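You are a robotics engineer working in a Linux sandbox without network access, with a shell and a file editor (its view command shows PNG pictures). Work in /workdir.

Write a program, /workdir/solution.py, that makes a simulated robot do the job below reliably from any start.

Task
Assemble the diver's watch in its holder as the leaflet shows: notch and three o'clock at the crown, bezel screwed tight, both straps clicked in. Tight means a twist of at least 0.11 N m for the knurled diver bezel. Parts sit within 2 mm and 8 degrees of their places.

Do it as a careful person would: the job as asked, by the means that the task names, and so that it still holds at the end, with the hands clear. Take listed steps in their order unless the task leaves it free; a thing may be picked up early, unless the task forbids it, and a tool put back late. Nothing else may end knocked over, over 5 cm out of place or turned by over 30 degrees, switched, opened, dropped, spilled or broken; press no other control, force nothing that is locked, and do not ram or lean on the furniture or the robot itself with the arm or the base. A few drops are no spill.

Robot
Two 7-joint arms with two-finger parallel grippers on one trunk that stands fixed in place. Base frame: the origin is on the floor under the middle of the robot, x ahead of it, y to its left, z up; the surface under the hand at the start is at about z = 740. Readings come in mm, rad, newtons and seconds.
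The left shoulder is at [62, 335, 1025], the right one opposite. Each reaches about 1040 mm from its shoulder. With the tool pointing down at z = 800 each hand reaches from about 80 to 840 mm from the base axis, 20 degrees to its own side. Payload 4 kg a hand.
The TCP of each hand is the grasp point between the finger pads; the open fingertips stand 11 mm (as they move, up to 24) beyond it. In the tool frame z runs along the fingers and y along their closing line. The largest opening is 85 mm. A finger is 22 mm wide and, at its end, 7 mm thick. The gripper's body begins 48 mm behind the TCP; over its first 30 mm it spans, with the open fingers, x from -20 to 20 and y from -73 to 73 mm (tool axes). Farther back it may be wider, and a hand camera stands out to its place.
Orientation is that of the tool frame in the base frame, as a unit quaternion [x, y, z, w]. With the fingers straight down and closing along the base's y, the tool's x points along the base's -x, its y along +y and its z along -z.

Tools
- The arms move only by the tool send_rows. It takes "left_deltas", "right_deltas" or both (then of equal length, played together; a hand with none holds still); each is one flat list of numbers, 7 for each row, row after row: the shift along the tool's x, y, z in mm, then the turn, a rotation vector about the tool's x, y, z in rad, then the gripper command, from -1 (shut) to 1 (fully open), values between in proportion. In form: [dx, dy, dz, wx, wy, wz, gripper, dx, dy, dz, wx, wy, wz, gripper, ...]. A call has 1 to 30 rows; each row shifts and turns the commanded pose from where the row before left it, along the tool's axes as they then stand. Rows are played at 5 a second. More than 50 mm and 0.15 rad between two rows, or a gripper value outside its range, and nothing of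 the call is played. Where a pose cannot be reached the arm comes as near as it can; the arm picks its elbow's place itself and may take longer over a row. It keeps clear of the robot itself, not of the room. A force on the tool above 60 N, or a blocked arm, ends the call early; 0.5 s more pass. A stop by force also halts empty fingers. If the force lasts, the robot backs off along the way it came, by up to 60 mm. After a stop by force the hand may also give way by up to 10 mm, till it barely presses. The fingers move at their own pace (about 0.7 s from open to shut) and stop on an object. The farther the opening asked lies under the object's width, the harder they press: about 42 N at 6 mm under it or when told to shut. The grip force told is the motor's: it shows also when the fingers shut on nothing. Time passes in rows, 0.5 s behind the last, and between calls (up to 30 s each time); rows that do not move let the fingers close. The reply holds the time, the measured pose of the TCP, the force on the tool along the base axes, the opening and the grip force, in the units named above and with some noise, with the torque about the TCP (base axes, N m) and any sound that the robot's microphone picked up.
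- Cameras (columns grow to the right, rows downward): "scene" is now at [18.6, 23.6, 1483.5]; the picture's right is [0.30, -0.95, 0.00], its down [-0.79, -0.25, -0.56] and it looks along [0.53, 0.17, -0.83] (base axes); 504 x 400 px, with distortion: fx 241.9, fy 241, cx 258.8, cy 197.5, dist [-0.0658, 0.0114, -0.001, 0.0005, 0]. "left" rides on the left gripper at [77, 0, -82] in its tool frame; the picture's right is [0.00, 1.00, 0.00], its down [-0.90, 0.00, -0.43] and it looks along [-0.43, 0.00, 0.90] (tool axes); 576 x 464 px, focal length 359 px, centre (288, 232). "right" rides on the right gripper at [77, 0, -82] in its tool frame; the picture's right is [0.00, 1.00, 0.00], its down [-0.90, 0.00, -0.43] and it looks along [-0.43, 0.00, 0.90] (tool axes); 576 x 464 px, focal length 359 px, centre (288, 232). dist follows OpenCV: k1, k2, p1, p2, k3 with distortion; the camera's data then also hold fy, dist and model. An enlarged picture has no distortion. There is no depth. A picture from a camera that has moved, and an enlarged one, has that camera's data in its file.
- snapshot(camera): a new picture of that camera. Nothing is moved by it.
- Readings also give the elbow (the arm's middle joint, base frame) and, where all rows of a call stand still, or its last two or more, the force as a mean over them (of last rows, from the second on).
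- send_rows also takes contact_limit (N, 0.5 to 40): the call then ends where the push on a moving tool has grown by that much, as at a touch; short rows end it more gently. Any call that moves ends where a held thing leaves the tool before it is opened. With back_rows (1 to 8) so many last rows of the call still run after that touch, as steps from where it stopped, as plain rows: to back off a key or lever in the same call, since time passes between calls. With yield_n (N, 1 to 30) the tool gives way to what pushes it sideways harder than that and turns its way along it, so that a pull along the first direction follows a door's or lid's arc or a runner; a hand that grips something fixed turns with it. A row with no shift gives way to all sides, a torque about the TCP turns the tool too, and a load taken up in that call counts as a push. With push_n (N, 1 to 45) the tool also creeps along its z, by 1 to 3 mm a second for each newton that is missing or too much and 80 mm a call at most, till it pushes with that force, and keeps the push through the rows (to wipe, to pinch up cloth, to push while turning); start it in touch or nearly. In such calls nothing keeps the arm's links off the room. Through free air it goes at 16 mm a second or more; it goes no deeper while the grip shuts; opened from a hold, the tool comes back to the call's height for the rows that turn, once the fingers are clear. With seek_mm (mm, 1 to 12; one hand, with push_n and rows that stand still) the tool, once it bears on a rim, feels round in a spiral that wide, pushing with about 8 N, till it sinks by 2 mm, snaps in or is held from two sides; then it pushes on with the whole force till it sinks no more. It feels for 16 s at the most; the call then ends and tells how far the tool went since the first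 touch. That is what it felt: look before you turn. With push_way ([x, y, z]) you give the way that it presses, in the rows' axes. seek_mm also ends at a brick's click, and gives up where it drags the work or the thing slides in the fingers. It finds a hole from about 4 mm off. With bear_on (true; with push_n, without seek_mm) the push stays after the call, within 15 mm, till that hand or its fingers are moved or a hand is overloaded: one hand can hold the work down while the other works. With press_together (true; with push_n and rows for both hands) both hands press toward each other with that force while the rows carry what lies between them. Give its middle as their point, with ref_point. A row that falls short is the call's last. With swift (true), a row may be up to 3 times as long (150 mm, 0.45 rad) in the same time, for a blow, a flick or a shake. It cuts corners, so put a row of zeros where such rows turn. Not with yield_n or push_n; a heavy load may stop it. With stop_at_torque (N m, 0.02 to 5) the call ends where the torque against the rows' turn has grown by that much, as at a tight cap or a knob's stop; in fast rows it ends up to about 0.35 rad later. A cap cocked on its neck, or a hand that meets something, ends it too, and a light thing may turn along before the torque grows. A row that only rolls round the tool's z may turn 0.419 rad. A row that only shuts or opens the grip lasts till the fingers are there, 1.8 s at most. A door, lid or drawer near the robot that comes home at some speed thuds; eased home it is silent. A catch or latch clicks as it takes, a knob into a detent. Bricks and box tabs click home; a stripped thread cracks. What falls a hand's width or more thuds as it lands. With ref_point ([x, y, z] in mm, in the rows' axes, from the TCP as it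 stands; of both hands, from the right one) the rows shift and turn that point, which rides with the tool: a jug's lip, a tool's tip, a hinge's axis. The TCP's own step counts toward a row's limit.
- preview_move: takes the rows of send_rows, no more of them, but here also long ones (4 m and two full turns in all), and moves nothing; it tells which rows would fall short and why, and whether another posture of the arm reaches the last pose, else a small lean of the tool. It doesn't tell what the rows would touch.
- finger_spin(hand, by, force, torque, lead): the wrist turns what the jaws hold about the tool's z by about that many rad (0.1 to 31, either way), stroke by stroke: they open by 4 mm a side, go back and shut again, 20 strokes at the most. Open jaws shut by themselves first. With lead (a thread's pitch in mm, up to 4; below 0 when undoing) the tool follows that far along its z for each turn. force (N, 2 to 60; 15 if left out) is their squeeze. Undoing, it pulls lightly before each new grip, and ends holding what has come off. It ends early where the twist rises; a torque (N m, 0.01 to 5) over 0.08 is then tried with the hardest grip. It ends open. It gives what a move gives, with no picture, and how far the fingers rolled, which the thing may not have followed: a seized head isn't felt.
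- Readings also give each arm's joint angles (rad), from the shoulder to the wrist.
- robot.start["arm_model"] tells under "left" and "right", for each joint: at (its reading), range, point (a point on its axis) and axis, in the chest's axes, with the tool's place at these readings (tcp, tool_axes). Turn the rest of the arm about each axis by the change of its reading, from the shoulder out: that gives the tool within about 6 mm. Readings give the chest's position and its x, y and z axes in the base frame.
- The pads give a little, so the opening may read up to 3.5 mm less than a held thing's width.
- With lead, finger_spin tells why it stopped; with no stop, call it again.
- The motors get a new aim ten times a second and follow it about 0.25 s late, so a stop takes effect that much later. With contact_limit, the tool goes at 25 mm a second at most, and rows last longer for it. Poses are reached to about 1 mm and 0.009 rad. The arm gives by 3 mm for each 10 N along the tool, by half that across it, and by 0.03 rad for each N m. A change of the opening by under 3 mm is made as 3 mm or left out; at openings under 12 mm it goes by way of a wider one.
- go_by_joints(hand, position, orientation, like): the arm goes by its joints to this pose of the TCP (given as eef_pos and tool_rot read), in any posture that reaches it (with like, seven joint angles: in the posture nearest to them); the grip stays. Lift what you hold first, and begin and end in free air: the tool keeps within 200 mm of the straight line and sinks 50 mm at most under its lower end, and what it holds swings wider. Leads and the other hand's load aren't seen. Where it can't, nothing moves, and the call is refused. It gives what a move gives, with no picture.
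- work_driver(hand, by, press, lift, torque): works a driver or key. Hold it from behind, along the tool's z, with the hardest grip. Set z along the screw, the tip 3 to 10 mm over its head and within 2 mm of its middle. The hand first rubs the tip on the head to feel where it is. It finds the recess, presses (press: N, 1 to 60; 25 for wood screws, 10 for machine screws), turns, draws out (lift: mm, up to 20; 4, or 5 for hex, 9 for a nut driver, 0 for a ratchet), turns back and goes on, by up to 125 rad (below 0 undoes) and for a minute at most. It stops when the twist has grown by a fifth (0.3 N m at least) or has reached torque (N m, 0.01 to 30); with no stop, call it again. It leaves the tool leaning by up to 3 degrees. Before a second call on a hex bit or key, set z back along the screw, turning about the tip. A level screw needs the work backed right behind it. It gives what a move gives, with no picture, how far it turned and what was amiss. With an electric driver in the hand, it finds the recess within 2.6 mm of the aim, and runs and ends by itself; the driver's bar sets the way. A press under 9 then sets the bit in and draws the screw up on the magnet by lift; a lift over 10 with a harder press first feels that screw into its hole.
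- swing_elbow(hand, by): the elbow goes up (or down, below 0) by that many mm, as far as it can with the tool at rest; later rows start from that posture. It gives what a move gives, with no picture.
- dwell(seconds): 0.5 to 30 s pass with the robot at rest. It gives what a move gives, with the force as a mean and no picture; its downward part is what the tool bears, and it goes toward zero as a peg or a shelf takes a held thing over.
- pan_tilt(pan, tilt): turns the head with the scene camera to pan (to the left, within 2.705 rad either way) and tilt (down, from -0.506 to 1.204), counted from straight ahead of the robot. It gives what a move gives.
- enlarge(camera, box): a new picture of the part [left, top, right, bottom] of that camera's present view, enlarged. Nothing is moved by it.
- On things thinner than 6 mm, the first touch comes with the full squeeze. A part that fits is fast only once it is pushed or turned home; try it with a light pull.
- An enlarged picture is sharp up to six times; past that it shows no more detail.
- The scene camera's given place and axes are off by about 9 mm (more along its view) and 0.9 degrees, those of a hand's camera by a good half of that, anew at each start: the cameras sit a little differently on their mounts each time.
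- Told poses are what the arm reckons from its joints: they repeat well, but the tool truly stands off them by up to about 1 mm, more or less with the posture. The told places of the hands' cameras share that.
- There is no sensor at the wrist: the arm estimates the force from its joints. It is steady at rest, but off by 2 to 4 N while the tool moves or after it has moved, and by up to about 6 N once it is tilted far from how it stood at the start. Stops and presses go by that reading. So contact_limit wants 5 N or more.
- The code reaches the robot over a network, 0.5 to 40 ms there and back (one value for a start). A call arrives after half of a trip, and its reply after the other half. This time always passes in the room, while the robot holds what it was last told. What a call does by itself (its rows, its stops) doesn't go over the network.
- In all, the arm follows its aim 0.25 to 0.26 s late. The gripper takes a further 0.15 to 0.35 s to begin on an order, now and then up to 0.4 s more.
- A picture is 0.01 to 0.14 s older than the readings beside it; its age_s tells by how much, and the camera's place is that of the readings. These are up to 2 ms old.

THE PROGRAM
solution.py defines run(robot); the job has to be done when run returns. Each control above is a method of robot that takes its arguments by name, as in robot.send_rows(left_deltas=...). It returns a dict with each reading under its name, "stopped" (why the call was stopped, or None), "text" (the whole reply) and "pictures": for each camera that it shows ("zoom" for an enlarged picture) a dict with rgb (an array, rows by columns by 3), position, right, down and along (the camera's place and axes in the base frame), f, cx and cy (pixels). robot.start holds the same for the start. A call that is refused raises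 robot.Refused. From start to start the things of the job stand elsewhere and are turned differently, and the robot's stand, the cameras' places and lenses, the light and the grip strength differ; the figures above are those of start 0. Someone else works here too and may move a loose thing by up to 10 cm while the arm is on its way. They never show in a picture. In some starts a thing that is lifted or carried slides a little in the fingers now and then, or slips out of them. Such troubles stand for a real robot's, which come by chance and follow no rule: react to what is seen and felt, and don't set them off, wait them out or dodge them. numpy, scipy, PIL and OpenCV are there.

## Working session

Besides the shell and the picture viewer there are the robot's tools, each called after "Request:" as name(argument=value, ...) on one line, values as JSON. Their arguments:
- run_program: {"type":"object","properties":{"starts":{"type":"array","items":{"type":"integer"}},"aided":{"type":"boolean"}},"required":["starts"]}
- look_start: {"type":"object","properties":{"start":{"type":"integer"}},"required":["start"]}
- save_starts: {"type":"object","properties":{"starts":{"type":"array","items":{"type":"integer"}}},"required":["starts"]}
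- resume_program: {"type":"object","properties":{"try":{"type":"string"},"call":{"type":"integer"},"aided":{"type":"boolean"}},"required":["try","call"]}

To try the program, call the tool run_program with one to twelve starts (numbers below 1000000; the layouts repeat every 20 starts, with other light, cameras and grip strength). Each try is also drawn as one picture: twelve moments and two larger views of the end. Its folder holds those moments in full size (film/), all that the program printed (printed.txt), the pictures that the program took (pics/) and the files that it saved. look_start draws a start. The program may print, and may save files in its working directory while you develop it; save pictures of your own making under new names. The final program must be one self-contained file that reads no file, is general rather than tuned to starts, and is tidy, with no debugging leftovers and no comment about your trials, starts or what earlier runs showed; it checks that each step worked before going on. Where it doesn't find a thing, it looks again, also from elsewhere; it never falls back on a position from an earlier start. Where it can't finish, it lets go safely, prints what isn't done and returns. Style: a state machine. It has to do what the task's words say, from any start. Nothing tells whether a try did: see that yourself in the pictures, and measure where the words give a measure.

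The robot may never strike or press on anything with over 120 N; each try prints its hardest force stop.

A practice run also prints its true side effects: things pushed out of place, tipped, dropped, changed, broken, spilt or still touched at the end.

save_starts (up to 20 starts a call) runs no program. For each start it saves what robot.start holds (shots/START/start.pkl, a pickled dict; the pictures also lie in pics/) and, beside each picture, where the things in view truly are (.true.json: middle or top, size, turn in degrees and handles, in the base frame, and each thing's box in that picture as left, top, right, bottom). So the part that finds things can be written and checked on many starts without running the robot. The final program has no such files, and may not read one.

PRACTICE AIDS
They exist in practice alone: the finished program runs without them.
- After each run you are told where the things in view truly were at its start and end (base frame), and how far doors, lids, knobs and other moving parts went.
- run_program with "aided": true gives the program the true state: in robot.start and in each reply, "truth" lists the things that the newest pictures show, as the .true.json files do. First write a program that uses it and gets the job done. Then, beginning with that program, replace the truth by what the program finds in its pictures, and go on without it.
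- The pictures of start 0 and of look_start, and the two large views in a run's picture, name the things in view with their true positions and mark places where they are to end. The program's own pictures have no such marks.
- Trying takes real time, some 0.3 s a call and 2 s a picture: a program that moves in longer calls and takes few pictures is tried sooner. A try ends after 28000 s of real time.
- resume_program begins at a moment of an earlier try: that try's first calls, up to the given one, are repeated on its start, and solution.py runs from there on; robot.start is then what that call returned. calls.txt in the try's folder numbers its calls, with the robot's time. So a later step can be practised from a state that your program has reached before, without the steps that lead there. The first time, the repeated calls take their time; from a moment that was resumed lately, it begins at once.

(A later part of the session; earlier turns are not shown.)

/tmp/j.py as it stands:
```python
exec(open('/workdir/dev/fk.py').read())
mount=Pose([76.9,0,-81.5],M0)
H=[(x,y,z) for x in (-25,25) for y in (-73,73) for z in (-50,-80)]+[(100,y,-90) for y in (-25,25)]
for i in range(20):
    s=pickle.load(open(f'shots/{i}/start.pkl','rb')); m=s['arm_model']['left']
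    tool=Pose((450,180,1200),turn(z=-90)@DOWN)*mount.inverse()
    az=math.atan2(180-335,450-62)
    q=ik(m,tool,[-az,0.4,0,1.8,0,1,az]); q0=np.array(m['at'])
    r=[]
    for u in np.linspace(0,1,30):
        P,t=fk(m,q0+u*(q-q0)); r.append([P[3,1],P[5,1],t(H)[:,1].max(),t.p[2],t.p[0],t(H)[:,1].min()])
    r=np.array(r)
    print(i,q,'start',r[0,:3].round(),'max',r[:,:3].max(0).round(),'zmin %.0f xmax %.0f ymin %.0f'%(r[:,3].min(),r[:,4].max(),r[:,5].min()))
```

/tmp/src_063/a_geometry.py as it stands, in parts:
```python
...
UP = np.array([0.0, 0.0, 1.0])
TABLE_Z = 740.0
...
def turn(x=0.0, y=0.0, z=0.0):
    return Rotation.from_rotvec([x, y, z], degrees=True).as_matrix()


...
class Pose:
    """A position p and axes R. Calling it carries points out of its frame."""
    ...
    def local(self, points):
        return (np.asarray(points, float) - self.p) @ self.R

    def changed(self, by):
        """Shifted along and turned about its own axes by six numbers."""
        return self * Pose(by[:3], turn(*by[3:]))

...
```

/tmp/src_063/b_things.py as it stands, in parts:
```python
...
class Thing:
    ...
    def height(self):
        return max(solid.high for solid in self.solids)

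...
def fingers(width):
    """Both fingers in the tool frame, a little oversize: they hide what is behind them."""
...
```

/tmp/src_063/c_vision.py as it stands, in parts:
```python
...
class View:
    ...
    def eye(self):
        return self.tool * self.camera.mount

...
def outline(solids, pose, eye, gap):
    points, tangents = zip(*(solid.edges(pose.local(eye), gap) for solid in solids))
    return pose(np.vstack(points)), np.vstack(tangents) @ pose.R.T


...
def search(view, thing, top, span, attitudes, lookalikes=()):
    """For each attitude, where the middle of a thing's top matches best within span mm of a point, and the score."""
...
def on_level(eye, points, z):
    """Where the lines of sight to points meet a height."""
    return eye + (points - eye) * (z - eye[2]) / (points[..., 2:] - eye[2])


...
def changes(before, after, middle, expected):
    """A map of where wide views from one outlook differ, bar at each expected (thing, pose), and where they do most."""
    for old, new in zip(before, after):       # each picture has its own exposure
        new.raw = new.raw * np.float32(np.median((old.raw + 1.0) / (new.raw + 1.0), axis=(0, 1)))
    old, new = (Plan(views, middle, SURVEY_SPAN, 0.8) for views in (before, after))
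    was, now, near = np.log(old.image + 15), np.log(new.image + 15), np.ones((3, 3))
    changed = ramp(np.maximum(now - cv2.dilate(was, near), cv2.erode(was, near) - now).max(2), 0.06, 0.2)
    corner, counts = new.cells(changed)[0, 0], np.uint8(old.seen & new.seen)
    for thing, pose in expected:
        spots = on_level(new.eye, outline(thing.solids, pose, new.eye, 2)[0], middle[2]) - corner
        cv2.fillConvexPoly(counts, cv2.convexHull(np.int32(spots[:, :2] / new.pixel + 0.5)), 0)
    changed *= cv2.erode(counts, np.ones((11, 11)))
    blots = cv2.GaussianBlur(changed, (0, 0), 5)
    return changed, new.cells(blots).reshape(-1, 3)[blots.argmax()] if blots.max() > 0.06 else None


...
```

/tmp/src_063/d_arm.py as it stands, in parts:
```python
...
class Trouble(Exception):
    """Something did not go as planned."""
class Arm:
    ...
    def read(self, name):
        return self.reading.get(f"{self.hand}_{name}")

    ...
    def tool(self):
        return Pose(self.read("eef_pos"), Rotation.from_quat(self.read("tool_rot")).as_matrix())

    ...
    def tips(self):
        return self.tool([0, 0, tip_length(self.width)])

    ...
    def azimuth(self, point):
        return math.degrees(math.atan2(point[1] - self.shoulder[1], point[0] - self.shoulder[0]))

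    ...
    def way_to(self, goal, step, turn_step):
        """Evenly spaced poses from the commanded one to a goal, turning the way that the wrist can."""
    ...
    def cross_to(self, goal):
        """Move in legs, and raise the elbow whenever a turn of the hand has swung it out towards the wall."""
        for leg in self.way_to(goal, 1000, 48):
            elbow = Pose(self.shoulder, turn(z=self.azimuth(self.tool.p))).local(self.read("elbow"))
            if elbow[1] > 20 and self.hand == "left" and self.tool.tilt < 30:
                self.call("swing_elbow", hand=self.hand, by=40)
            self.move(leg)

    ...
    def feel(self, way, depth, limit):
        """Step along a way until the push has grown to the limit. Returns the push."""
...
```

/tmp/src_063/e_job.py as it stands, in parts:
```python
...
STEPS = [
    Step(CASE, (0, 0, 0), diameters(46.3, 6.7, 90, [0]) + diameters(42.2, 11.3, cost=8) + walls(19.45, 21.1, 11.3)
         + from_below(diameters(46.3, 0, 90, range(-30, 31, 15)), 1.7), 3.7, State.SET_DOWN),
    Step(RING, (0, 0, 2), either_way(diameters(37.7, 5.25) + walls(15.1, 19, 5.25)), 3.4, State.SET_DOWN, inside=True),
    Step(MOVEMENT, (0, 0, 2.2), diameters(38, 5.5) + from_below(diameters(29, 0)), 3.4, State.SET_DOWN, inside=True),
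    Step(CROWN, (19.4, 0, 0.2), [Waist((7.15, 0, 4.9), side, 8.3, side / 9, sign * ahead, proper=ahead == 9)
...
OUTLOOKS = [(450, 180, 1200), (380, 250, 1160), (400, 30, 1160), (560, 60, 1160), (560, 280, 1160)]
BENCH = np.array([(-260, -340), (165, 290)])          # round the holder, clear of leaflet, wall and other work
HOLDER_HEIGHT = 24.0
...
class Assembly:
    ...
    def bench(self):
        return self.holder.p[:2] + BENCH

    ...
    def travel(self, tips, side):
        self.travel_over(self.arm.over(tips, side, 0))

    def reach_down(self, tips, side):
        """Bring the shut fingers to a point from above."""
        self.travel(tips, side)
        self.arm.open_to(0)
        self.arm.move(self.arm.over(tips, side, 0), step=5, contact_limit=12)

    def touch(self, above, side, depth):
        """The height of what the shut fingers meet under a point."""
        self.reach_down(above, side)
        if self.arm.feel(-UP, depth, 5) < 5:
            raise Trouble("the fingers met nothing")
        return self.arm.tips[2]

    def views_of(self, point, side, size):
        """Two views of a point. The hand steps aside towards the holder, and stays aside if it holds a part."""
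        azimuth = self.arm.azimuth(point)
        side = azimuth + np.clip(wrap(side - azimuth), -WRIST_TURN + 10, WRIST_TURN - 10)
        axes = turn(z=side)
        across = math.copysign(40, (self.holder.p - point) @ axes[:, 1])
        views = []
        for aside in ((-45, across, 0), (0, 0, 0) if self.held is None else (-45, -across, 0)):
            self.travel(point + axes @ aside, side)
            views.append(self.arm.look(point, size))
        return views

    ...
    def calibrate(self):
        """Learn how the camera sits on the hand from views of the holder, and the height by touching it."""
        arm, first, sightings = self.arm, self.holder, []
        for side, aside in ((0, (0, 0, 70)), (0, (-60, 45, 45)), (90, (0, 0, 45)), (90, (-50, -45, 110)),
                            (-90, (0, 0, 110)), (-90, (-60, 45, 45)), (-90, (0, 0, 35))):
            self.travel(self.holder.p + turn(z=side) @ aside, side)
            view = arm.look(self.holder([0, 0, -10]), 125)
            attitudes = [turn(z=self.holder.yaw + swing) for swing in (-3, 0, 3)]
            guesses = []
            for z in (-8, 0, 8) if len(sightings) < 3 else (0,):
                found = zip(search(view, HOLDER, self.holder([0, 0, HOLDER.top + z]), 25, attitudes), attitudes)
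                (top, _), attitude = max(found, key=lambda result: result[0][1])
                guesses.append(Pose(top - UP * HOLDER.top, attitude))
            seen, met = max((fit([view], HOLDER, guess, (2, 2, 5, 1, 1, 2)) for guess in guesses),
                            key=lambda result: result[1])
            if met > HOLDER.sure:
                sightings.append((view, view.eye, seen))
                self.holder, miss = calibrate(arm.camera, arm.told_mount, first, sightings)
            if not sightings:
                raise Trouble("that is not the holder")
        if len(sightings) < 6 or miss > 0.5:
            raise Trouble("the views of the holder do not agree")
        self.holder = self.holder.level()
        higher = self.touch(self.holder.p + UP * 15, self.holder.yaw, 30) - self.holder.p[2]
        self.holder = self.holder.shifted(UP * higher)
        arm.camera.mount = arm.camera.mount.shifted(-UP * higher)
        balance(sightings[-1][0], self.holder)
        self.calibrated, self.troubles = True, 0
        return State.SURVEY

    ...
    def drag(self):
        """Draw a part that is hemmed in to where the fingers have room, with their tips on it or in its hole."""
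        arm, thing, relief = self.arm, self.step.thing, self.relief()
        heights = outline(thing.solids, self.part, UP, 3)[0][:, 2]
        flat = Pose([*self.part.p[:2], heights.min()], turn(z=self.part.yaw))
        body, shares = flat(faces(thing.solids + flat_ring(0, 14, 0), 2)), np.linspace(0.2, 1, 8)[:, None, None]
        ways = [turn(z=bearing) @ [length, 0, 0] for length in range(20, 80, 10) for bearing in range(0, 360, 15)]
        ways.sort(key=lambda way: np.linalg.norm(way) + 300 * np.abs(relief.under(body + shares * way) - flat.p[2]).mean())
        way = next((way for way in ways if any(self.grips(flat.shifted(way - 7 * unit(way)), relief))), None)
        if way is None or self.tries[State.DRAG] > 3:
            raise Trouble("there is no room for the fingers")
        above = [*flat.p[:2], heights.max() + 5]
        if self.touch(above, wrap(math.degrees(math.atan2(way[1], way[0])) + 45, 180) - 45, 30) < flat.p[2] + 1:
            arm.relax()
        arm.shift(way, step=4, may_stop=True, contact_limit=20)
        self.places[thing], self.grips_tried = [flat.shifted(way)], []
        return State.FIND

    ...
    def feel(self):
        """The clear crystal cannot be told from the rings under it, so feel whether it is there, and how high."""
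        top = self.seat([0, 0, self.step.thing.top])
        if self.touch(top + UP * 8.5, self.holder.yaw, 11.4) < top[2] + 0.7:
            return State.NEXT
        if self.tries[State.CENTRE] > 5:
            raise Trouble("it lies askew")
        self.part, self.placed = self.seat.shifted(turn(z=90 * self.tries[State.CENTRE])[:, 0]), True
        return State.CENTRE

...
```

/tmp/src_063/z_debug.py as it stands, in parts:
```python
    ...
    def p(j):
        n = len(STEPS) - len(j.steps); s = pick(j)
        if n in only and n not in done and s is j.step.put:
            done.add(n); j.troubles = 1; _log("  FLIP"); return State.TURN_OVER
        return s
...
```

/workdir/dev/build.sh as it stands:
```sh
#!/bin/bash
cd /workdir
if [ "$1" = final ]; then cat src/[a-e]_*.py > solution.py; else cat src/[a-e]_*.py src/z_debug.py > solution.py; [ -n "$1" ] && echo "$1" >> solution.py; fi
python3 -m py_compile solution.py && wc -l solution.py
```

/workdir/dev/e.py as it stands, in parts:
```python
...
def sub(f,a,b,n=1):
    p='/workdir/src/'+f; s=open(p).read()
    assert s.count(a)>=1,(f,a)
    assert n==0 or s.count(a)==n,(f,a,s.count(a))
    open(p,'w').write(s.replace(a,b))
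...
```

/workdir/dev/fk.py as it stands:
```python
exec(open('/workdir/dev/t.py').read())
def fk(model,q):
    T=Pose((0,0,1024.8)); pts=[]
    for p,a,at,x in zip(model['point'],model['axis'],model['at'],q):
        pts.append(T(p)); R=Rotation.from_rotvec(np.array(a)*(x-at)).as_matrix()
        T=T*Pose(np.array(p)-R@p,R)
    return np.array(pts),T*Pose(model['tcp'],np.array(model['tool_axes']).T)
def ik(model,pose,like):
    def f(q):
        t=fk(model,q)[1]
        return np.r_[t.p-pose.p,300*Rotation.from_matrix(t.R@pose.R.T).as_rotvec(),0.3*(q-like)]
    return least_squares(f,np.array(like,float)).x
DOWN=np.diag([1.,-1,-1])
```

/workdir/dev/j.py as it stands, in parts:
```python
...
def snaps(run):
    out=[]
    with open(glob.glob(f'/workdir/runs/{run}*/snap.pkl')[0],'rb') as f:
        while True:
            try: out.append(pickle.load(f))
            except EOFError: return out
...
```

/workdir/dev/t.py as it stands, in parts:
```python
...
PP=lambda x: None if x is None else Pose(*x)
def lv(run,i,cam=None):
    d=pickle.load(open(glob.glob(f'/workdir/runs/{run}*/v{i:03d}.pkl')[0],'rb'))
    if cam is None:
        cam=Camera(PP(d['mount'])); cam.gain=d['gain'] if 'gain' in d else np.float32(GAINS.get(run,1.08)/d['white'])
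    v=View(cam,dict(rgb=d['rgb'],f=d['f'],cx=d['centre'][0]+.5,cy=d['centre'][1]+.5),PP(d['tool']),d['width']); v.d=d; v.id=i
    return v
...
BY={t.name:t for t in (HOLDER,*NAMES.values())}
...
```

```bash
cd /workdir; cat dev/e.py; python3 - <<'E'
exec(open('dev/e.py').read())
J='src/e_job.py'
sub(J,'''    def touch(self, above, side, depth):
        """The height of what the shut fingers meet under a point."""
        self.reach_down(above, side)
        if self.arm.feel(-UP, depth, 5) < 5:
            raise Trouble("the fingers met nothing")
''','''    def touch(self, above, side, lowest):
        """The height of what the shut fingers meet between a point and the lowest height."""
        self.reach_down(above, side)
        self.arm.feel(-UP, self.arm.tips[2] - lowest + 2, 5)
        if self.arm.tips[2] < lowest:
            raise Trouble("the fingers met nothing")
''')
sub(J,"self.touch(self.holder.p + UP * 15, self.holder.yaw, 30)","self.touch(self.holder.p + UP * 15, self.holder.yaw, self.holder.p[2] - 15)")
sub(J,"180) - 45, 30) < flat.p[2] + 1:","180) - 45, TABLE_Z - 8) < flat.p[2] + 1:")
sub(J,"self.holder.yaw, 11.4) < top[2] + 0.7","self.holder.yaw, top[2] - 1.5) < top[2] + 0.7")
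sub(J,"BENCH = np.array([(-260, -340), (165, 290)]) ","BENCH = np.array([(-220, -340), (165, 270)]) ")
sub(J,"self.travel(point + axes @ aside, side)","self.travel(np.minimum(point + axes @ aside, [np.inf, self.bench[1, 1], np.inf]), side)")
A='src/d_arm.py'
sub(A,'''        for leg in self.way_to(goal, 1000, 48):
            elbow = Pose(self.shoulder, turn(z=self.azimuth(self.tool.p))).local(self.read("elbow"))
            if elbow[1] > 20 and self.hand == "left" and self.tool.tilt < 30:
''','''        outside = self.hand == "left" and max(self.aim.p[1], goal.p[1]) > self.shoulder[1]
        for leg in self.way_to(goal, *((100, 24) if outside else (1000, 48))):
            elbow = Pose(self.shoulder, turn(z=self.azimuth(self.tool.p))).local(self.read("elbow"))
            if elbow[1] > (12 if outside else 20) and self.hand == "left" and self.tool.tilt < 30:
''')
V='src/c_vision.py'
sub(V,'''    for thing, pose in expected:
        spots = on_level(new.eye, outline(thing.solids, pose, new.eye, 2)[0], middle[2]) - corner
        cv2.fillConvexPoly(counts, cv2.convexHull(np.int32(spots[:, :2] / new.pixel + 0.5)), 0)
    changed *= cv2.erode(counts, np.ones((11, 11)))
''','''    bodies = [(thing.solids, pose, 0.4 * min(thing.covers)) for thing, pose in expected]
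    for solids, pose, shadow in bodies + [([finger], after[0].tool, 10) for finger in fingers(after[0].width)]:
        points = outline(solids, pose, new.eye, 2)[0]
        spots = on_level(new.eye, points[points[:, 2] < new.eye[2] - 20], middle[2]) - corner
        hull = cv2.convexHull(np.int32(spots[:, :2] / new.pixel + 0.5))
        cv2.polylines(cv2.fillConvexPoly(counts, hull, 0), [hull], True, 0, int(2 * shadow / new.pixel))
    changed *= cv2.erode(counts, np.ones((7, 7)))
''')
E
cat dev/j.py; cat dev/t.py | head -40
```

```text
import re
def sub(f,a,b,n=1):
    p='/workdir/src/'+f; s=open(p).read()
    assert s.count(a)>=1,(f,a)
    assert n==0 or s.count(a)==n,(f,a,s.count(a))
    open(p,'w').write(s.replace(a,b))
def between(f,a,b,new):
    p='/workdir/src/'+f; s=open(p).read()
    assert s.count(a)==1,(f,a,s.count(a)); i=s.index(a); j=s.index(b,i+1) if b else len(s)
    open(p,'w').write(s[:i]+new+s[j:])
# offline Assembly from a snapshot
import sys,pickle,glob,time
for f in sorted(glob.glob('/workdir/src/[a-e]_*.py')): exec(compile(open(f).read(),f,'exec'))
exec(open('/workdir/dev/t.py').read().split('\n',2)[2])
S0=pickle.load(open('/workdir/shots/0/start.pkl','rb'))
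class FakeRobot: start=S0
def snaps(run):
    out=[]
    with open(glob.glob(f'/workdir/runs/{run}*/snap.pkl')[0],'rb') as f:
        while True:
            try: out.append(pickle.load(f))
            except EOFError: return out
def job(d):
    j=Assembly(FakeRobot); j.steps=STEPS[d['step']:]; j.arm.shoulder=d['shoulder']
    j.holder,j.case,j.part=PP(d['holder']),PP(d['case']),PP(d['part'])
    j.places={BY[k]:[PP(p) for p in v] for k,v in d['places'].items()}; j.boards=[(BOARDS[i],PP(p)) for i,p in d['boards']]
    return j
def relief_im(j,marks=(),s=2,half=(170,290)):
    r=j.relief(); h=r.heights; im=cv2.applyColorMap(np.uint8(np.clip((h-738)*6,0,255)),cv2.COLORMAP_TURBO); im=cv2.resize(im,None,fx=s,fy=s,interpolation=cv2.INTER_NEAREST)
    for P,c in marks:
        for p in P: cv2.circle(im,tuple(int(v) for v in ((p[:2]-r.corner)*s)[::-1]),1,c,-1)
    return im[(400-half[0])*s:(400+half[0])*s,(400-half[1])*s:(400+half[1])*s][::-1,::-1].copy()
import sys,pickle,glob,time
for f in sorted(glob.glob('/workdir/src/[a-c]_*.py')): exec(compile(open(f).read(),f,'exec'))
np.set_printoptions(suppress=True,precision=2,linewidth=200)
M0=np.array([[0,-0.903,-0.431],[1,0,0],[0,-0.431,0.903]]); M0=Rotation.from_matrix(M0).as_matrix()
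def camera0(cal=True):
    c=np.array([-6.552,2.876,6.963,0.017,-0.433,-0.203])
    m=Pose([76.9,0,-81.5],M0)
    return Camera(m.changed(c) if cal else m)
def mkview(cam,pic,rd):
    C=Rotation.from_matrix(np.c_[pic['right'],pic['down'],pic['along']]).as_matrix()
    return View(cam,pic,Pose(rd.get('left_eef_pos',pic['position']-C@M0.T@[76.9,0,-81.5]),C@M0.T),rd.get('left_width',85))
def load(cam,f):
    pic,rd=pickle.load(open(f if f.startswith('/') else '/workdir/runs/'+f.replace('/','_start0/')+'.pkl','rb'))
    return mkview(cam,pic,rd)
def draw(v,items,s=1.5,text=''):
    im=cv2.resize(v.raw[...,::-1].copy(),None,fx=s,fy=s,interpolation=cv2.INTER_CUBIC)
    for it in items:
        th,pose=it[:2]
        P,T=v.edges(th,pose,0.7,it[2] if len(it)>2 else ())
        for u in (v.project(P)+.5)*s-.5: cv2.circle(im,tuple(np.rint(u*8).astype(int)),7,(0,0,255),-1,cv2.LINE_AA,3)
    cv2.putText(im,text,(5,16),0,0.55,(0,255,255),1,cv2.LINE_AA)
    return im
def sheet(ims,cols,out='/tmp/m.png'):
    ims=list(ims); ims+=[ims[0]*0]*(-len(ims)%cols)
    cv2.imwrite(out,np.vstack([np.hstack(ims[i:i+cols]) for i in range(0,len(ims),cols)]))
def ps(p): return '%s yaw %.2f tilt %.2f'%(p.p,p.yaw,p.tilt)
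NAMES={'steel diver case':CASE,'notched casing ring':RING,'blue dial movement':MOVEMENT,'stemmed diver crown':CROWN,'orange dial ring':DIAL_RING,'thick diver crystal':CRYSTAL,'knurled diver bezel':BEZEL,'short diver strap':SHORT_STRAP,'long diver strap':LONG_STRAP}
def rect(v,pose,x0,x1,y0,y1,z,px=0.05,step=1,text=''):
    X,Y=np.meshgrid(np.arange(x0,x1,px)+px/2,np.arange(y1,y0,-px)-px/2)
    uv=v.project(pose(np.dstack([X,Y,X*0+z]))).astype(np.float32)
    im=cv2.remap(v.raw[...,::-1].copy(),uv,None,cv2.INTER_CUBIC)
    for x in np.arange(np.ceil(x0/step)*step,x1,step):
        u=int((x-x0)/px); cv2.line(im,(u,0),(u,10 if x%5 else 22),(0,0,255),1)
        if x%5==0: cv2.putText(im,'%g'%x,(u+2,32),0,0.45,(0,0,255),1,cv2.LINE_AA)
    for y in np.arange(np.ceil(y0/step)*step,y1,step):
        u=int((y1-y)/px); cv2.line(im,(0,u),(10 if y%5 else 22,u),(0,0,255),1)
        if y%5==0: cv2.putText(im,'%g'%y,(24,u+4),0,0.45,(0,0,255),1,cv2.LINE_AA)
    cv2.putText(im,text,(60,im.shape[0]-8),0,0.5,(0,255,255),1,cv2.LINE_AA)
    return im
GAINS={'041_start9':190/111,'041_start16':190/158,'041_start17':190/212,'041_start11':190/155,'041_start18':190/156}Traceback (most recent call last):
  File "<stdin>", line 3, in <module>
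  File "<string>", line 3, in sub
FileNotFoundError: [Errno 2] No such file or directory: '/workdir/src/src/e_job.py'
```

```bash
cd /workdir; python3 - <<'E'
exec(open('dev/e.py').read())
J='e_job.py'
sub(J,'''    def touch(self, above, side, depth):
        """The height of what the shut fingers meet under a point."""
        self.reach_down(above, side)
        if self.arm.feel(-UP, depth, 5) < 5:
            raise Trouble("the fingers met nothing")
''','''    def touch(self, above, side, lowest):
        """The height of what the shut fingers meet between a point and the lowest height."""
        self.reach_down(above, side)
        self.arm.feel(-UP, self.arm.tips[2] - lowest + 2, 5)
        if self.arm.tips[2] < lowest:
            raise Trouble("the fingers met nothing")
''')
sub(J,"self.touch(self.holder.p + UP * 15, self.holder.yaw, 30)","self.touch(self.holder.p + UP * 15, self.holder.yaw, self.holder.p[2] - 15)")
sub(J,"180) - 45, 30) < flat.p[2] + 1:","180) - 45, TABLE_Z - 8) < flat.p[2] + 1:")
sub(J,"self.holder.yaw, 11.4) < top[2] + 0.7","self.holder.yaw, top[2] - 1.5) < top[2] + 0.7")
sub(J,"BENCH = np.array([(-260, -340), (165, 290)]) ","BENCH = np.array([(-220, -340), (165, 270)]) ")
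sub(J,"self.travel(point + axes @ aside, side)","self.travel(np.minimum(point + axes @ aside, [np.inf, self.bench[1, 1], np.inf]), side)")
A='d_arm.py'
sub(A,'''        for leg in self.way_to(goal, 1000, 48):
            elbow = Pose(self.shoulder, turn(z=self.azimuth(self.tool.p))).local(self.read("elbow"))
            if elbow[1] > 20 and self.hand == "left" and self.tool.tilt < 30:
''','''        outside = self.hand == "left" and max(self.aim.p[1], goal.p[1]) > self.shoulder[1]
        for leg in self.way_to(goal, *((100, 24) if outside else (1000, 48))):
            elbow = Pose(self.shoulder, turn(z=self.azimuth(self.tool.p))).local(self.read("elbow"))
            if elbow[1] > (12 if outside else 20) and self.hand == "left" and self.tool.tilt < 30:
''')
V='c_vision.py'
sub(V,'''    for thing, pose in expected:
        spots = on_level(new.eye, outline(thing.solids, pose, new.eye, 2)[0], middle[2]) - corner
        cv2.fillConvexPoly(counts, cv2.convexHull(np.int32(spots[:, :2] / new.pixel + 0.5)), 0)
    changed *= cv2.erode(counts, np.ones((11, 11)))
''','''    bodies = [(thing.solids, pose, 0.4 * min(thing.covers)) for thing, pose in expected]
    for solids, pose, shadow in bodies + [([finger], after[0].tool, 10) for finger in fingers(after[0].width)]:
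        points = outline(solids, pose, new.eye, 2)[0]
        spots = on_level(new.eye, points[points[:, 2] < new.eye[2] - 20], middle[2]) - corner
        hull = cv2.convexHull(np.int32(spots[:, :2] / new.pixel + 0.5))
        cv2.polylines(cv2.fillConvexPoly(counts, hull, 0), [hull], True, 0, int(2 * shadow / new.pixel))
    changed *= cv2.erode(counts, np.ones((7, 7)))
''')
E
sed -n 40,80p dev/t.py; grep -n "stray" runs/062_*/log.txt | cut -c1-100 | head -40; ls runs/062_*/changed*
```

```text
GAINS={'041_start9':190/111,'041_start16':190/158,'041_start17':190/212,'041_start11':190/155,'041_start18':190/156}
PP=lambda x: None if x is None else Pose(*x)
def lv(run,i,cam=None):
    d=pickle.load(open(glob.glob(f'/workdir/runs/{run}*/v{i:03d}.pkl')[0],'rb'))
    if cam is None:
        cam=Camera(PP(d['mount'])); cam.gain=d['gain'] if 'gain' in d else np.float32(GAINS.get(run,1.08)/d['white'])
    v=View(cam,dict(rgb=d['rgb'],f=d['f'],cx=d['centre'][0]+.5,cy=d['centre'][1]+.5),PP(d['tool']),d['width']); v.d=d; v.id=i
    return v
def fits(run):
    out=[]
    with open(glob.glob(f'/workdir/runs/{run}*/fits.pkl')[0],'rb') as f:
        while True:
            try: out.append(pickle.load(f))
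            except EOFError: return out
BY={t.name:t for t in (HOLDER,*NAMES.values())}
def escore(groups,thing,sig=0.15):
    tot=n=0
    for g in groups:
        vs,pose=g[:2]
        for v in vs:
            P,T=v.edges(thing,pose,0.7,g[2] if len(g)>2 else ())
            if len(P)==0: continue
            s,o,_=edge_profiles(v,pose,P,T); tot+=(s*np.exp(-0.5*(o/sig)**2)).max(1).sum(); n+=len(P)
    return tot/n
def tune(make,par,groups,rounds=2,doubt=(.5,.5,.5,.3,.3,1),steps=(-.6,-.3,-.12,.12,.3,.6),fixed=()):
    for r in range(rounds):
        th=make(**par)
        for g in groups: g[1]=fit(g[0],th,g[1],doubt,g[2] if len(g)>2 else ())[0]
        best=escore(groups,th)
        for k in par:
            if k in fixed: continue
            x0=par[k]
            for d in steps:
                q=dict(par); q[k]=round(x0+d/(r+1)**.5,2); s=escore(groups,make(**q))
                if s>best: best,par=s,q
        print(r,'%.3f'%best,par,[ps(g[1]) for g in groups[:2]],flush=True)
    return par
runs/062_start126/log.txt:47:    stray None
runs/062_start126/log.txt:64:    stray [540.4  208.   764.81]
runs/062_start126/log.txt:141:    stray [494.8  218.4  764.81]
runs/062_start126/log.txt:306:    stray [330.8  -38.4  764.81]
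runs/062_start126/log.txt:341:    stray [357.2  354.4  764.81]
runs/062_start126/log.txt:360:    stray [535.6   93.6  764.81]
runs/062_start126/log.txt:476:    stray [506.8  188.   764.81]
runs/062_start126/log.txt:485:    stray [508.4  188.   764.81]
runs/062_start126/log.txt:497:    stray [507.6  189.6  764.81]
runs/062_start126/log.txt:507:    stray [507.6  189.6  764.81]
runs/062_start127/log.txt:64:    stray [580.4  356.   764.01]
runs/062_start127/log.txt:96:    stray [597.2  351.2  764.01]
runs/062_start127/log.txt:128:    stray [588.4  293.6  764.01]
runs/062_start127/log.txt:177:    stray [556.4  380.8  764.01]
runs/062_start127/log.txt:267:    stray [528.4  303.2  764.01]
runs/062_start127/log.txt:321:    stray [566.   198.4  764.01]
runs/062_start127/log.txt:425:    stray [481.2  312.8  764.01]
runs/062_start128/log.txt:62:    stray [634.8  206.4  763.91]
runs/062_start128/log.txt:141:    stray [606.   282.4  763.91]
runs/062_start128/log.txt:193:    stray [607.6  211.2  763.91]
runs/062_start128/log.txt:251:    stray [676.4    2.4  763.91]
runs/062_start129/log.txt:65:    stray [461.2  205.6  764.31]
runs/062_start129/log.txt:117:    stray [475.6  289.6  764.31]
runs/062_start129/log.txt:169:    stray [420.4  202.4  764.31]
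runs/062_start129/log.txt:248:    stray [522.8   85.6  764.31]
runs/062_start130/log.txt:64:    stray [587.6  212.8  763.81]
runs/062_start130/log.txt:141:    stray [617.2  262.4  763.81]
runs/062_start130/log.txt:199:    stray [561.2  221.6  763.81]
runs/062_start130/log.txt:277:    stray [551.6  -88.8  763.81]
runs/062_start130/log.txt:338:    stray [573.2  109.6  763.81]
runs/062_start130/log.txt:446:    stray [575.6  223.2  763.81]
runs/062_start130/log.txt:517:    stray [366.   347.2  763.81]
runs/062_start130/log.txt:604:    stray [649.2   65.6  763.81]
runs/062_start130/log.txt:958:    stray [585.2   66.4  763.81]
runs/062_start130/log.txt:1284:    stray [492.4   30.4  763.81]
runs/062_start131/log.txt:61:    stray [500.4  204.8  764.21]
runs/062_start131/log.txt:136:    stray [472.4  278.4  764.21]
runs/062_start131/log.txt:188:    stray [458.8  205.6  764.21]
runs/062_start131/log.txt:238:    stray [515.6   94.4  764.21]
runs/062_start131/log.txt:349:    stray [422.   189.6  764.21]
runs/062_start126/changed016.png
runs/062_start126/changed025.png
runs/062_start126/changed042.png
runs/062_start126/changed059.png
runs/062_start126/changed077.png
runs/062_start126/changed087.png
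runs/062_start126/changed102.png
runs/062_start126/changed116.png
runs/062_start126/changed128.png
runs/062_start126/changed138.png
runs/062_start127/changed017.png
runs/062_start127/changed026.png
runs/062_start127/changed035.png
runs/062_start127/changed049.png
runs/062_start127/changed064.png
runs/062_start127/changed077.png
runs/062_start127/changed092.png
runs/062_start128/changed017.png
runs/062_start128/changed034.png
runs/062_start128/changed047.png
runs/062_start128/changed060.png
runs/062_start129/changed017.png
runs/062_start129/changed031.png
runs/062_start129/changed044.png
runs/062_start129/changed059.png
runs/062_start130/changed017.png
runs/062_start130/changed034.png
runs/062_start130/changed047.png
runs/062_start130/changed059.png
runs/062_start130/changed072.png
runs/062_start130/changed087.png
runs/062_start130/changed102.png
runs/062_start130/changed119.png
runs/062_start130/changed136.png
runs/062_start130/changed168.png
runs/062_start131/changed017.png
runs/062_start131/changed034.png
runs/062_start131/changed047.png
runs/062_start131/changed060.png
runs/062_start131/changed075.png
```

```bash
cd /workdir; cat > dev/ch.py <<'E'
exec(open('/workdir/dev/j.py').read())
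import re
ims=[]
for run in sys.argv[1:]:
    S=snaps(run); first=[s for s in S if s['state']=='FIND'][0]
    homes={BY[k]:[PP(p) for p in v[:1]] for k,v in first['places'].items()}
    for f in sorted(glob.glob(f'/workdir/runs/{run}*/changed*.png')):
        i=int(re.search(r'changed(\d+)',f).group(1))
        after=[lv(run,k) for k in range(i,i+6)]; cam=after[0].camera
        for v in after: v.camera=cam
        before=[lv(run,k,cam) for k in range(1,7)]
        d=after[0].d; n=d['step']; case=PP(d['case']); holder=PP(d['holder'])
        gone=[(s.thing,p) for s in STEPS[:n+1] for p in homes[s.thing]]+[(s.thing,case*Pose(s.seat)) for s in STEPS[:n]]
        ch,stray=changes(before,after,[450,180,holder.p[2]],gone)
        b=cv2.GaussianBlur(ch,(0,0),5)
        print(run,i,STEPS[n].thing.name,'%.2f'%b.max(),None if stray is None else stray[:2],flush=True)
E
python3 dev/ch.py 063_start140 063_start139 062_start126 062_start128 062_start129 062_start131
```

```text
063_start140 55 crystal 0.06 None
063_start140 67 crystal 0.03 None
063_start140 79 crystal 0.04 None
063_start140 91 crystal 0.06 [585.2 105.6]
063_start140 101 crystal 0.03 None
063_start140 109 crystal 0.04 None
063_start139 55 crystal 0.03 None
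063_start139 67 crystal 0.04 None
063_start139 79 crystal 0.03 None
063_start139 91 crystal 0.02 None
062_start126 16 case 0.03 None
062_start126 25 case 1.00 [538.8 202.4]
062_start126 42 casing ring 0.72 [494.8 218.4]
062_start126 59 movement 0.13 [ 508.4 -165.6]
062_start126 77 crown 0.11 [ 540.4 -165.6]
062_start126 87 crown 0.59 [535.6  93.6]
062_start126 102 dial ring 0.26 [500.4 190.4]
062_start126 116 dial ring 0.33 [501.2 190.4]
062_start126 128 dial ring 0.51 [499.6 192. ]
062_start126 138 dial ring 0.51 [500.4 192. ]
062_start128 17 case 1.00 [634.8 206.4]
062_start128 34 casing ring 0.86 [606.  282.4]
062_start128 47 movement 1.00 [607.6 211.2]
062_start128 60 crown 0.83 [676.4   2.4]
062_start129 17 case 1.00 [456.4 204.8]
062_start129 31 casing ring 0.71 [474.8 288.8]
062_start129 44 movement 1.00 [420.4 204. ]
062_start129 59 crown 0.68 [522.8  85.6]
062_start131 17 case 1.00 [500.4 204.8]
062_start131 34 casing ring 0.88 [472.4 278.4]
062_start131 47 movement 1.00 [456.4 205.6]
062_start131 60 crown 0.87 [515.6  94.4]
062_start131 75 dial ring 0.81 [422.  189.6]
```

```bash
cd /workdir; sed -i 's/if blots.max() > 0.06 else None/if blots.max() > 0.15 else None/' src/c_vision.py; dev/build.sh "_stress(drops=1, only=range(3,9))"
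```

```text
2004 solution.py
```

Request:
run_program(starts=[142,143,144,145,146,147], aided=true)

```text
start 142: the program ran to its end; ended at 1594 s after 835 calls; force stops 0; side effects: none; picture: runs/064_start142/film.png
truly, at the start (base frame, mm): steel diver case middle [537.0, 247.0, 765.0], turned -93.0 degrees; notched casing ring middle [502.0, 323.0, 761.0], turned -93.0 degrees; blue dial movement middle [444.0, 251.0, 763.0], turned -93.0 degrees; stemmed diver crown middle [571.0, 79.0, 763.0], turned -74.0 degrees; orange dial ring middle [393.0, 328.0, 760.0], turned -93.0 degrees; thick diver crystal middle [354.0, 255.0, 761.0], turned -93.0 degrees; knurled diver bezel middle [592.0, 4.0, 763.0], turned -74.0 degrees; short diver strap middle [440.0, 35.0, 762.0], turned -74.0 degrees; long diver strap middle [457.0, -35.0, 761.0], turned -74.0 degrees; case parts board middle [451.0, 287.0, 750.0], turned -93.0 degrees; strap parts board middle [491.0, 12.0, 752.0], turned -74.0 degrees; clock battery middle [407.0, -227.0, 761.0], turned -90.0 degrees; rubber shaft washer middle [407.0, -305.0, 760.0], turned -90.0 degrees; washer board middle [407.0, -315.0, 750.0], turned -90.0 degrees; brass shaft washer middle [407.0, -360.0, 760.0], turned -90.0 degrees
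truly, at the end (base frame, mm): steel diver case middle [519.0, 155.0, 770.0], turned -87.0 degrees; notched casing ring middle [519.0, 155.0, 768.0], turned -88.0 degrees; blue dial movement middle [519.0, 155.0, 769.0], turned -87.0 degrees; stemmed diver crown middle [520.0, 131.0, 768.0], turned -94.0 degrees; orange dial ring middle [519.0, 155.0, 773.0], turned -124.0 degrees; thick diver crystal middle [519.0, 155.0, 775.0], turned -93.0 degrees; knurled diver bezel middle [519.0, 155.0, 775.0], turned -131.0 degrees; short diver strap middle [589.0, 137.0, 747.0], turned -90.0 degrees; long diver strap middle [457.0, -35.0, 761.0], turned -74.0 degrees; strap parts board middle [491.0, 12.0, 752.0], turned -74.0 degrees; leaflet middle [836.0, 73.0, 873.0], turned -101.0 degrees; case parts board middle [451.0, 287.0, 750.0], turned -93.0 degrees; knurled shaft nut middle [407.0, -415.0, 762.0], turned -90.0 degrees; brass shaft washer middle [407.0, -360.0, 760.0], turned -90.0 degrees; rubber shaft washer middle [407.0, -305.0, 760.0], turned -90.0 degrees; washer board middle [407.0, -315.0, 750.0], turned -90.0 degrees
SLIDE_IN, crown: dropped on purpose
SET_DOWN, dial ring: dropped on purpose
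SET_DOWN, crystal: dropped on purpose
FEEL, crystal: the fingers met nothing
LAY_ON, bezel: dropped on purpose
LAY_ON, short strap: dropped on purpose
DRAG, short strap: there is no room for the fingers
DRAG, short strap: there is no room for the fingers
DRAG, short strap: there is no room for the fingers
DRAG, short strap: there is no room for the fingers
DRAG, short strap: there is no room for the fingers
DRAG, short strap: there is no room for the fingers
DRAG, short strap: there is no room for the fingers
DRAG, short strap: there is no room for the fingers
Not done: short strap, long strap

start 143: the program ran to its end; ended at 1507 s after 807 calls; force stops 0; side effects: none; picture: runs/064_start143/film.png
truly, at the start (base frame, mm): steel diver case middle [619.0, 285.0, 765.0], turned -96.0 degrees; notched casing ring middle [588.0, 362.0, 761.0], turned -96.0 degrees; blue dial movement middle [526.0, 294.0, 763.0], turned -96.0 degrees; stemmed diver crown middle [608.0, 32.0, 763.0], turned -101.0 degrees; orange dial ring middle [479.0, 373.0, 760.0], turned -96.0 degrees; thick diver crystal middle [437.0, 303.0, 761.0], turned -96.0 degrees; knurled diver bezel middle [592.0, -44.0, 763.0], turned -101.0 degrees; short diver strap middle [472.0, 54.0, 762.0], turned -101.0 degrees; long diver strap middle [455.0, -16.0, 761.0], turned -101.0 degrees; strap parts board middle [506.0, 10.0, 752.0], turned -101.0 degrees; clock battery middle [407.0, -227.0, 761.0], turned -90.0 degrees; case parts board middle [535.0, 330.0, 750.0], turned -96.0 degrees; rubber shaft washer middle [407.0, -305.0, 760.0], turned -90.0 degrees; washer board middle [407.0, -315.0, 750.0], turned -90.0 degrees
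truly, at the end (base frame, mm): steel diver case middle [519.0, 155.0, 770.0], turned -91.0 degrees; notched casing ring middle [519.0, 155.0, 768.0], turned -90.0 degrees; blue dial movement middle [519.0, 155.0, 769.0], turned -91.0 degrees; stemmed diver crown middle [519.0, 134.0, 768.0], turned -94.0 degrees; orange dial ring middle [519.0, 155.0, 773.0], turned -110.0 degrees; thick diver crystal middle [519.0, 155.0, 775.0], turned -88.0 degrees; knurled diver bezel middle [519.0, 155.0, 775.0], turned -125.0 degrees; short diver strap middle [525.0, 96.0, 746.0], turned -107.0 degrees; long diver strap middle [456.0, -18.0, 761.0], turned -102.0 degrees; strap parts board middle [508.0, 7.0, 752.0], turned -102.0 degrees; case parts board middle [535.0, 330.0, 750.0], turned -96.0 degrees; knurled shaft nut middle [407.0, -415.0, 762.0], turned -90.0 degrees; brass shaft washer middle [407.0, -360.0, 760.0], turned -90.0 degrees; rubber shaft washer middle [407.0, -305.0, 760.0], turned -90.0 degrees; washer board middle [407.0, -315.0, 750.0], turned -90.0 degrees; leaflet middle [819.0, 226.0, 873.0], turned -84.0 degrees
SLIDE_IN, crown: dropped on purpose
SET_DOWN, dial ring: dropped on purpose
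SET_DOWN, crystal: dropped on purpose
FEEL, crystal: the fingers met nothing
LAY_ON, bezel: dropped on purpose
LAY_ON, short strap: dropped on purpose
PICK, short strap: the fingers did not get hold of it
DRAG, short strap: there is no room for the fingers
DRAG, short strap: there is no room for the fingers
DRAG, short strap: there is no room for the fingers
DRAG, short strap: there is no room for the fingers
DRAG, short strap: there is no room for the fingers
DRAG, short strap: there is no room for the fingers
DRAG, short strap: there is no room for the fingers
Not done: short strap, long strap

start 144: the program ran to its end; ended at 671 s after 375 calls; force stops 0; side effects: none; picture: runs/064_start144/film.png
truly, at the start (base frame, mm): steel diver case middle [665.0, 353.0, 765.0], turned -78.0 degrees; notched casing ring middle [612.0, 417.0, 761.0], turned -78.0 degrees; blue dial movement middle [574.0, 333.0, 763.0], turned -78.0 degrees; stemmed diver crown middle [627.0, 78.0, 763.0], turned -71.0 degrees; orange dial ring middle [504.0, 393.0, 760.0], turned -78.0 degrees; thick diver crystal middle [486.0, 314.0, 761.0], turned -78.0 degrees; knurled diver bezel middle [652.0, 5.0, 763.0], turned -71.0 degrees; short diver strap middle [498.0, 27.0, 762.0], turned -71.0 degrees; long diver strap middle [520.0, -41.0, 761.0], turned -71.0 degrees; clock battery middle [457.0, -177.0, 761.0], turned -90.0 degrees; strap parts board middle [550.0, 7.0, 752.0], turned -71.0 degrees; rubber shaft washer middle [457.0, -255.0, 760.0], turned -90.0 degrees; blue dial pan middle [620.0, -280.0, 760.0], turned -90.0 degrees; washer board middle [457.0, -265.0, 750.0], turned -90.0 degrees; dial rest middle [620.0, -280.0, 746.0], turned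 -90.0 degrees; brass shaft washer middle [457.0, -310.0, 760.0], turned -90.0 degrees
truly, at the end (base frame, mm): steel diver case middle [570.0, 206.0, 770.0], turned -90.0 degrees; notched casing ring middle [570.0, 206.0, 768.0], turned -90.0 degrees; blue dial movement middle [570.0, 206.0, 770.0], turned -90.0 degrees; orange dial ring middle [660.0, 272.0, 741.0], turned -83.0 degrees; thick diver crystal middle [486.0, 314.0, 761.0], turned -78.0 degrees; knurled diver bezel middle [652.0, 5.0, 763.0], turned -71.0 degrees; short diver strap middle [498.0, 27.0, 762.0], turned -71.0 degrees; long diver strap middle [520.0, -41.0, 761.0], turned -71.0 degrees; case parts board middle [571.0, 369.0, 750.0], turned -78.0 degrees; leaflet middle [890.0, 162.0, 873.0], turned -100.0 degrees; knurled shaft nut middle [457.0, -365.0, 762.0], turned -90.0 degrees; brass shaft washer middle [457.0, -310.0, 760.0], turned -90.0 degrees; blue dial pan middle [620.0, -280.0, 760.0], turned -90.0 degrees; wooden clock case middle [629.0, -465.0, 751.0], turned -90.0 degrees; rubber shaft washer middle [457.0, -255.0, 760.0], turned -90.0 degrees; dial rest middle [620.0, -280.0, 746.0], turned -90.0 degrees
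SLIDE_IN, crown: dropped on purpose
SET_DOWN, dial ring: dropped on purpose
DRAG, dial ring: there is no room for the fingers
DRAG, dial ring: there is no room for the fingers
DRAG, dial ring: there is no room for the fingers
DRAG, dial ring: there is no room for the fingers
DRAG, dial ring: there is no room for the fingers
DRAG, dial ring: there is no room for the fingers
DRAG, dial ring: there is no room for the fingers
DRAG, dial ring: there is no room for the fingers
Not done: dial ring, crystal, bezel, short strap, long strap

start 145: the program ran to its end; ended at 1097 s after 654 calls; force stops 0; side effects: none; picture: runs/064_start145/film.png
truly, at the start (base frame, mm): steel diver case middle [626.0, 299.0, 765.0], turned -85.0 degrees; notched casing ring middle [582.0, 370.0, 761.0], turned -85.0 degrees; blue dial movement middle [534.0, 291.0, 763.0], turned -85.0 degrees; stemmed diver crown middle [594.0, 49.0, 763.0], turned -90.0 degrees; orange dial ring middle [472.0, 360.0, 760.0], turned -85.0 degrees; thick diver crystal middle [444.0, 283.0, 761.0], turned -85.0 degrees; knurled diver bezel middle [595.0, -28.0, 763.0], turned -90.0 degrees; short diver strap middle [457.0, 43.0, 762.0], turned -90.0 degrees; long diver strap middle [455.0, -29.0, 761.0], turned -90.0 degrees; strap parts board middle [499.0, 8.0, 752.0], turned -90.0 degrees; clock battery middle [407.0, -177.0, 761.0], turned -90.0 degrees; rubber shaft washer middle [407.0, -255.0, 760.0], turned -90.0 degrees; washer board middle [407.0, -265.0, 750.0], turned -90.0 degrees; case parts board middle [535.0, 327.0, 750.0], turned -85.0 degrees; blue dial pan middle [570.0, -280.0, 760.0], turned -90.0 degrees; brass shaft washer middle [407.0, -310.0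, 760.0], turned -90.0 degrees
truly, at the end (base frame, mm): steel diver case middle [519.0, 205.0, 770.0], turned -89.0 degrees; notched casing ring middle [519.0, 205.0, 768.0], turned -87.0 degrees; blue dial movement middle [519.0, 205.0, 770.0], turned -89.0 degrees; orange dial ring middle [519.0, 205.0, 773.0], turned -76.0 degrees; thick diver crystal middle [444.0, 230.0, 742.0], turned 153.0 degrees; knurled diver bezel middle [595.0, -28.0, 763.0], turned -90.0 degrees; short diver strap middle [457.0, 43.0, 762.0], turned -90.0 degrees; long diver strap middle [455.0, -29.0, 761.0], turned -90.0 degrees; case parts board middle [535.0, 331.0, 750.0], turned -86.0 degrees; knurled shaft nut middle [407.0, -365.0, 762.0], turned -90.0 degrees; brass shaft washer middle [407.0, -310.0, 760.0], turned -90.0 degrees; rubber shaft washer middle [407.0, -255.0, 760.0], turned -90.0 degrees; strap parts board middle [499.0, 8.0, 752.0], turned -90.0 degrees; washer board middle [407.0, -265.0, 750.0], turned -90.0 degrees; wooden clock case middle [579.0, -465.0, 751.0], turned -90.0 degrees; blue dial pan middle [570.0, -280.0, 760.0], turned -90.0 degrees
SLIDE_IN, crown: dropped on purpose
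PICK, crown: the fingers did not get hold of it
SET_DOWN, dial ring: dropped on purpose
SET_DOWN, crystal: dropped on purpose
FEEL, crystal: the fingers met nothing
DRAG, crystal: there is no room for the fingers
DRAG, crystal: there is no room for the fingers
DRAG, crystal: there is no room for the fingers
DRAG, crystal: there is no room for the fingers
DRAG, crystal: there is no room for the fingers
DRAG, crystal: there is no room for the fingers
DRAG, crystal: there is no room for the fingers
Not done: crystal, bezel, short strap, long strap

start 146: the program ran to its end; ended at 866 s after 540 calls; force stops 0; side effects: none; picture: runs/064_start146/film.png
truly, at the start (base frame, mm): steel diver case middle [552.0, 254.0, 765.0], turned -87.0 degrees; notched casing ring middle [510.0, 326.0, 761.0], turned -87.0 degrees; blue dial movement middle [459.0, 249.0, 763.0], turned -87.0 degrees; stemmed diver crown middle [563.0, 69.0, 763.0], turned -72.0 degrees; orange dial ring middle [400.0, 320.0, 760.0], turned -87.0 degrees; thick diver crystal middle [369.0, 244.0, 761.0], turned -87.0 degrees; knurled diver bezel middle [587.0, -4.0, 763.0], turned -72.0 degrees; short diver strap middle [434.0, 21.0, 762.0], turned -72.0 degrees; long diver strap middle [454.0, -48.0, 761.0], turned -72.0 degrees; strap parts board middle [486.0, 0.0, 752.0], turned -72.0 degrees; case parts board middle [462.0, 285.0, 750.0], turned -87.0 degrees; clock battery middle [407.0, -227.0, 761.0], turned -90.0 degrees; rubber shaft washer middle [407.0, -305.0, 760.0], turned -90.0 degrees; washer board middle [407.0, -315.0, 750.0], turned -90.0 degrees; brass shaft washer middle [407.0, -360.0, 760.0], turned -90.0 degrees
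truly, at the end (base frame, mm): steel diver case middle [520.0, 156.0, 770.0], turned -90.0 degrees; notched casing ring middle [521.0, 156.0, 768.0], turned -89.0 degrees; blue dial movement middle [521.0, 156.0, 770.0], turned -91.0 degrees; stemmed diver crown middle [536.0, 41.0, 759.0], turned -159.0 degrees; orange dial ring middle [400.0, 320.0, 760.0], turned -87.0 degrees; knurled diver bezel middle [587.0, -4.0, 763.0], turned -72.0 degrees; short diver strap middle [434.0, 21.0, 762.0], turned -72.0 degrees; long diver strap middle [454.0, -48.0, 761.0], turned -72.0 degrees; strap parts board middle [486.0, 0.0, 752.0], turned -72.0 degrees; knurled shaft nut middle [407.0, -415.0, 762.0], turned -90.0 degrees; brass shaft washer middle [407.0, -360.0, 760.0], turned -90.0 degrees; rubber shaft washer middle [407.0, -305.0, 760.0], turned -90.0 degrees; washer board middle [407.0, -315.0, 750.0], turned -90.0 degrees; clock battery middle [407.0, -227.0, 761.0], turned -90.0 degrees; case parts board middle [462.0, 285.0, 750.0], turned -87.0 degrees; leaflet middle [831.0, 52.0, 873.0], turned -80.0 degrees
SLIDE_IN, crown: dropped on purpose
SET_ASIDE, crown: it does not come to lie flat
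SET_ASIDE, crown: it does not come to lie flat
SET_ASIDE, crown: it does not come to lie flat
SET_ASIDE, crown: it does not come to lie flat
SET_ASIDE, crown: it does not come to lie flat
SET_ASIDE, crown: it does not come to lie flat
SET_ASIDE, crown: it does not come to lie flat
SET_ASIDE, crown: it does not come to lie flat
Not done: crown, dial ring, crystal, bezel, short strap, long strap

start 147: the program ran to its end; ended at 1695 s after 955 calls; force stops 0; side effects: none; picture: runs/064_start147/film.png
truly, at the start (base frame, mm): steel diver case middle [613.0, 391.0, 765.0], turned -81.0 degrees; notched casing ring middle [564.0, 458.0, 761.0], turned -81.0 degrees; blue dial movement middle [521.0, 376.0, 763.0], turned -81.0 degrees; orange dial ring middle [455.0, 441.0, 760.0], turned -81.0 degrees; thick diver crystal middle [432.0, 362.0, 761.0], turned -81.0 degrees; knurled diver bezel middle [646.0, 116.0, 763.0], turned -72.0 degrees; short diver strap middle [493.0, 141.0, 762.0], turned -72.0 degrees; long diver strap middle [513.0, 72.0, 761.0], turned -72.0 degrees; case parts board middle [520.0, 412.0, 750.0], turned -81.0 degrees; wooden clock case middle [579.0, -415.0, 751.0], turned -90.0 degrees; knurled shaft nut middle [407.0, -315.0, 762.0], turned -90.0 degrees; brass shaft washer middle [407.0, -260.0, 760.0], turned -90.0 degrees; leaflet middle [814.0, -415.0, 873.0], turned -90.0 degrees; blue dial pan middle [570.0, -230.0, 760.0], turned -90.0 degrees; dial rest middle [570.0, -230.0, 746.0], turned -90.0 degrees; rubber shaft washer middle [407.0, -205.0, 760.0], turned -90.0 degrees
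truly, at the end (base frame, mm): steel diver case middle [521.0, 255.0, 770.0], turned -91.0 degrees; notched casing ring middle [521.0, 255.0, 768.0], turned -91.0 degrees; blue dial movement middle [521.0, 255.0, 769.0], turned -91.0 degrees; stemmed diver crown middle [521.0, 234.0, 768.0], turned -93.0 degrees; orange dial ring middle [521.0, 255.0, 773.0], turned -90.0 degrees; thick diver crystal middle [522.0, 255.0, 775.0], turned -69.0 degrees; knurled diver bezel middle [521.0, 255.0, 775.0], turned -148.0 degrees; short diver strap middle [590.0, 255.0, 769.0], turned -90.0 degrees; long diver strap middle [462.0, 184.0, 746.0], turned 107.0 degrees; strap parts board middle [544.0, 120.0, 752.0], turned -72.0 degrees; case parts board middle [520.0, 412.0, 750.0], turned -81.0 degrees; wooden clock case middle [579.0, -415.0, 751.0], turned -90.0 degrees; knurled shaft nut middle [407.0, -315.0, 762.0], turned -90.0 degrees; brass shaft washer middle [407.0, -260.0, 760.0], turned -90.0 degrees; blue dial pan middle [570.0, -230.0, 760.0], turned -90.0 degrees; dial rest middle [570.0, -230.0, 746.0], turned -90.0 degrees
SLIDE_IN, crown: dropped on purpose
PICK, crown: something is in the way of the hand
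PICK, crown: something is in the way of the hand
SET_DOWN, dial ring: dropped on purpose
SET_DOWN, crystal: dropped on purpose
FEEL, crystal: the fingers met nothing
LAY_ON, bezel: dropped on purpose
LAY_ON, short strap: dropped on purpose
LAY_ON, long strap: dropped on purpose
DRAG, long strap: there is no room for the fingers
DRAG, long strap: there is no room for the fingers
DRAG, long strap: there is no room for the fingers
DRAG, long strap: there is no room for the fingers
DRAG, long strap: there is no room for the fingers
DRAG, long strap: there is no room for the fingers
DRAG, long strap: there is no room for the fingers
DRAG, long strap: there is no room for the fingers
Not done: long strap
```

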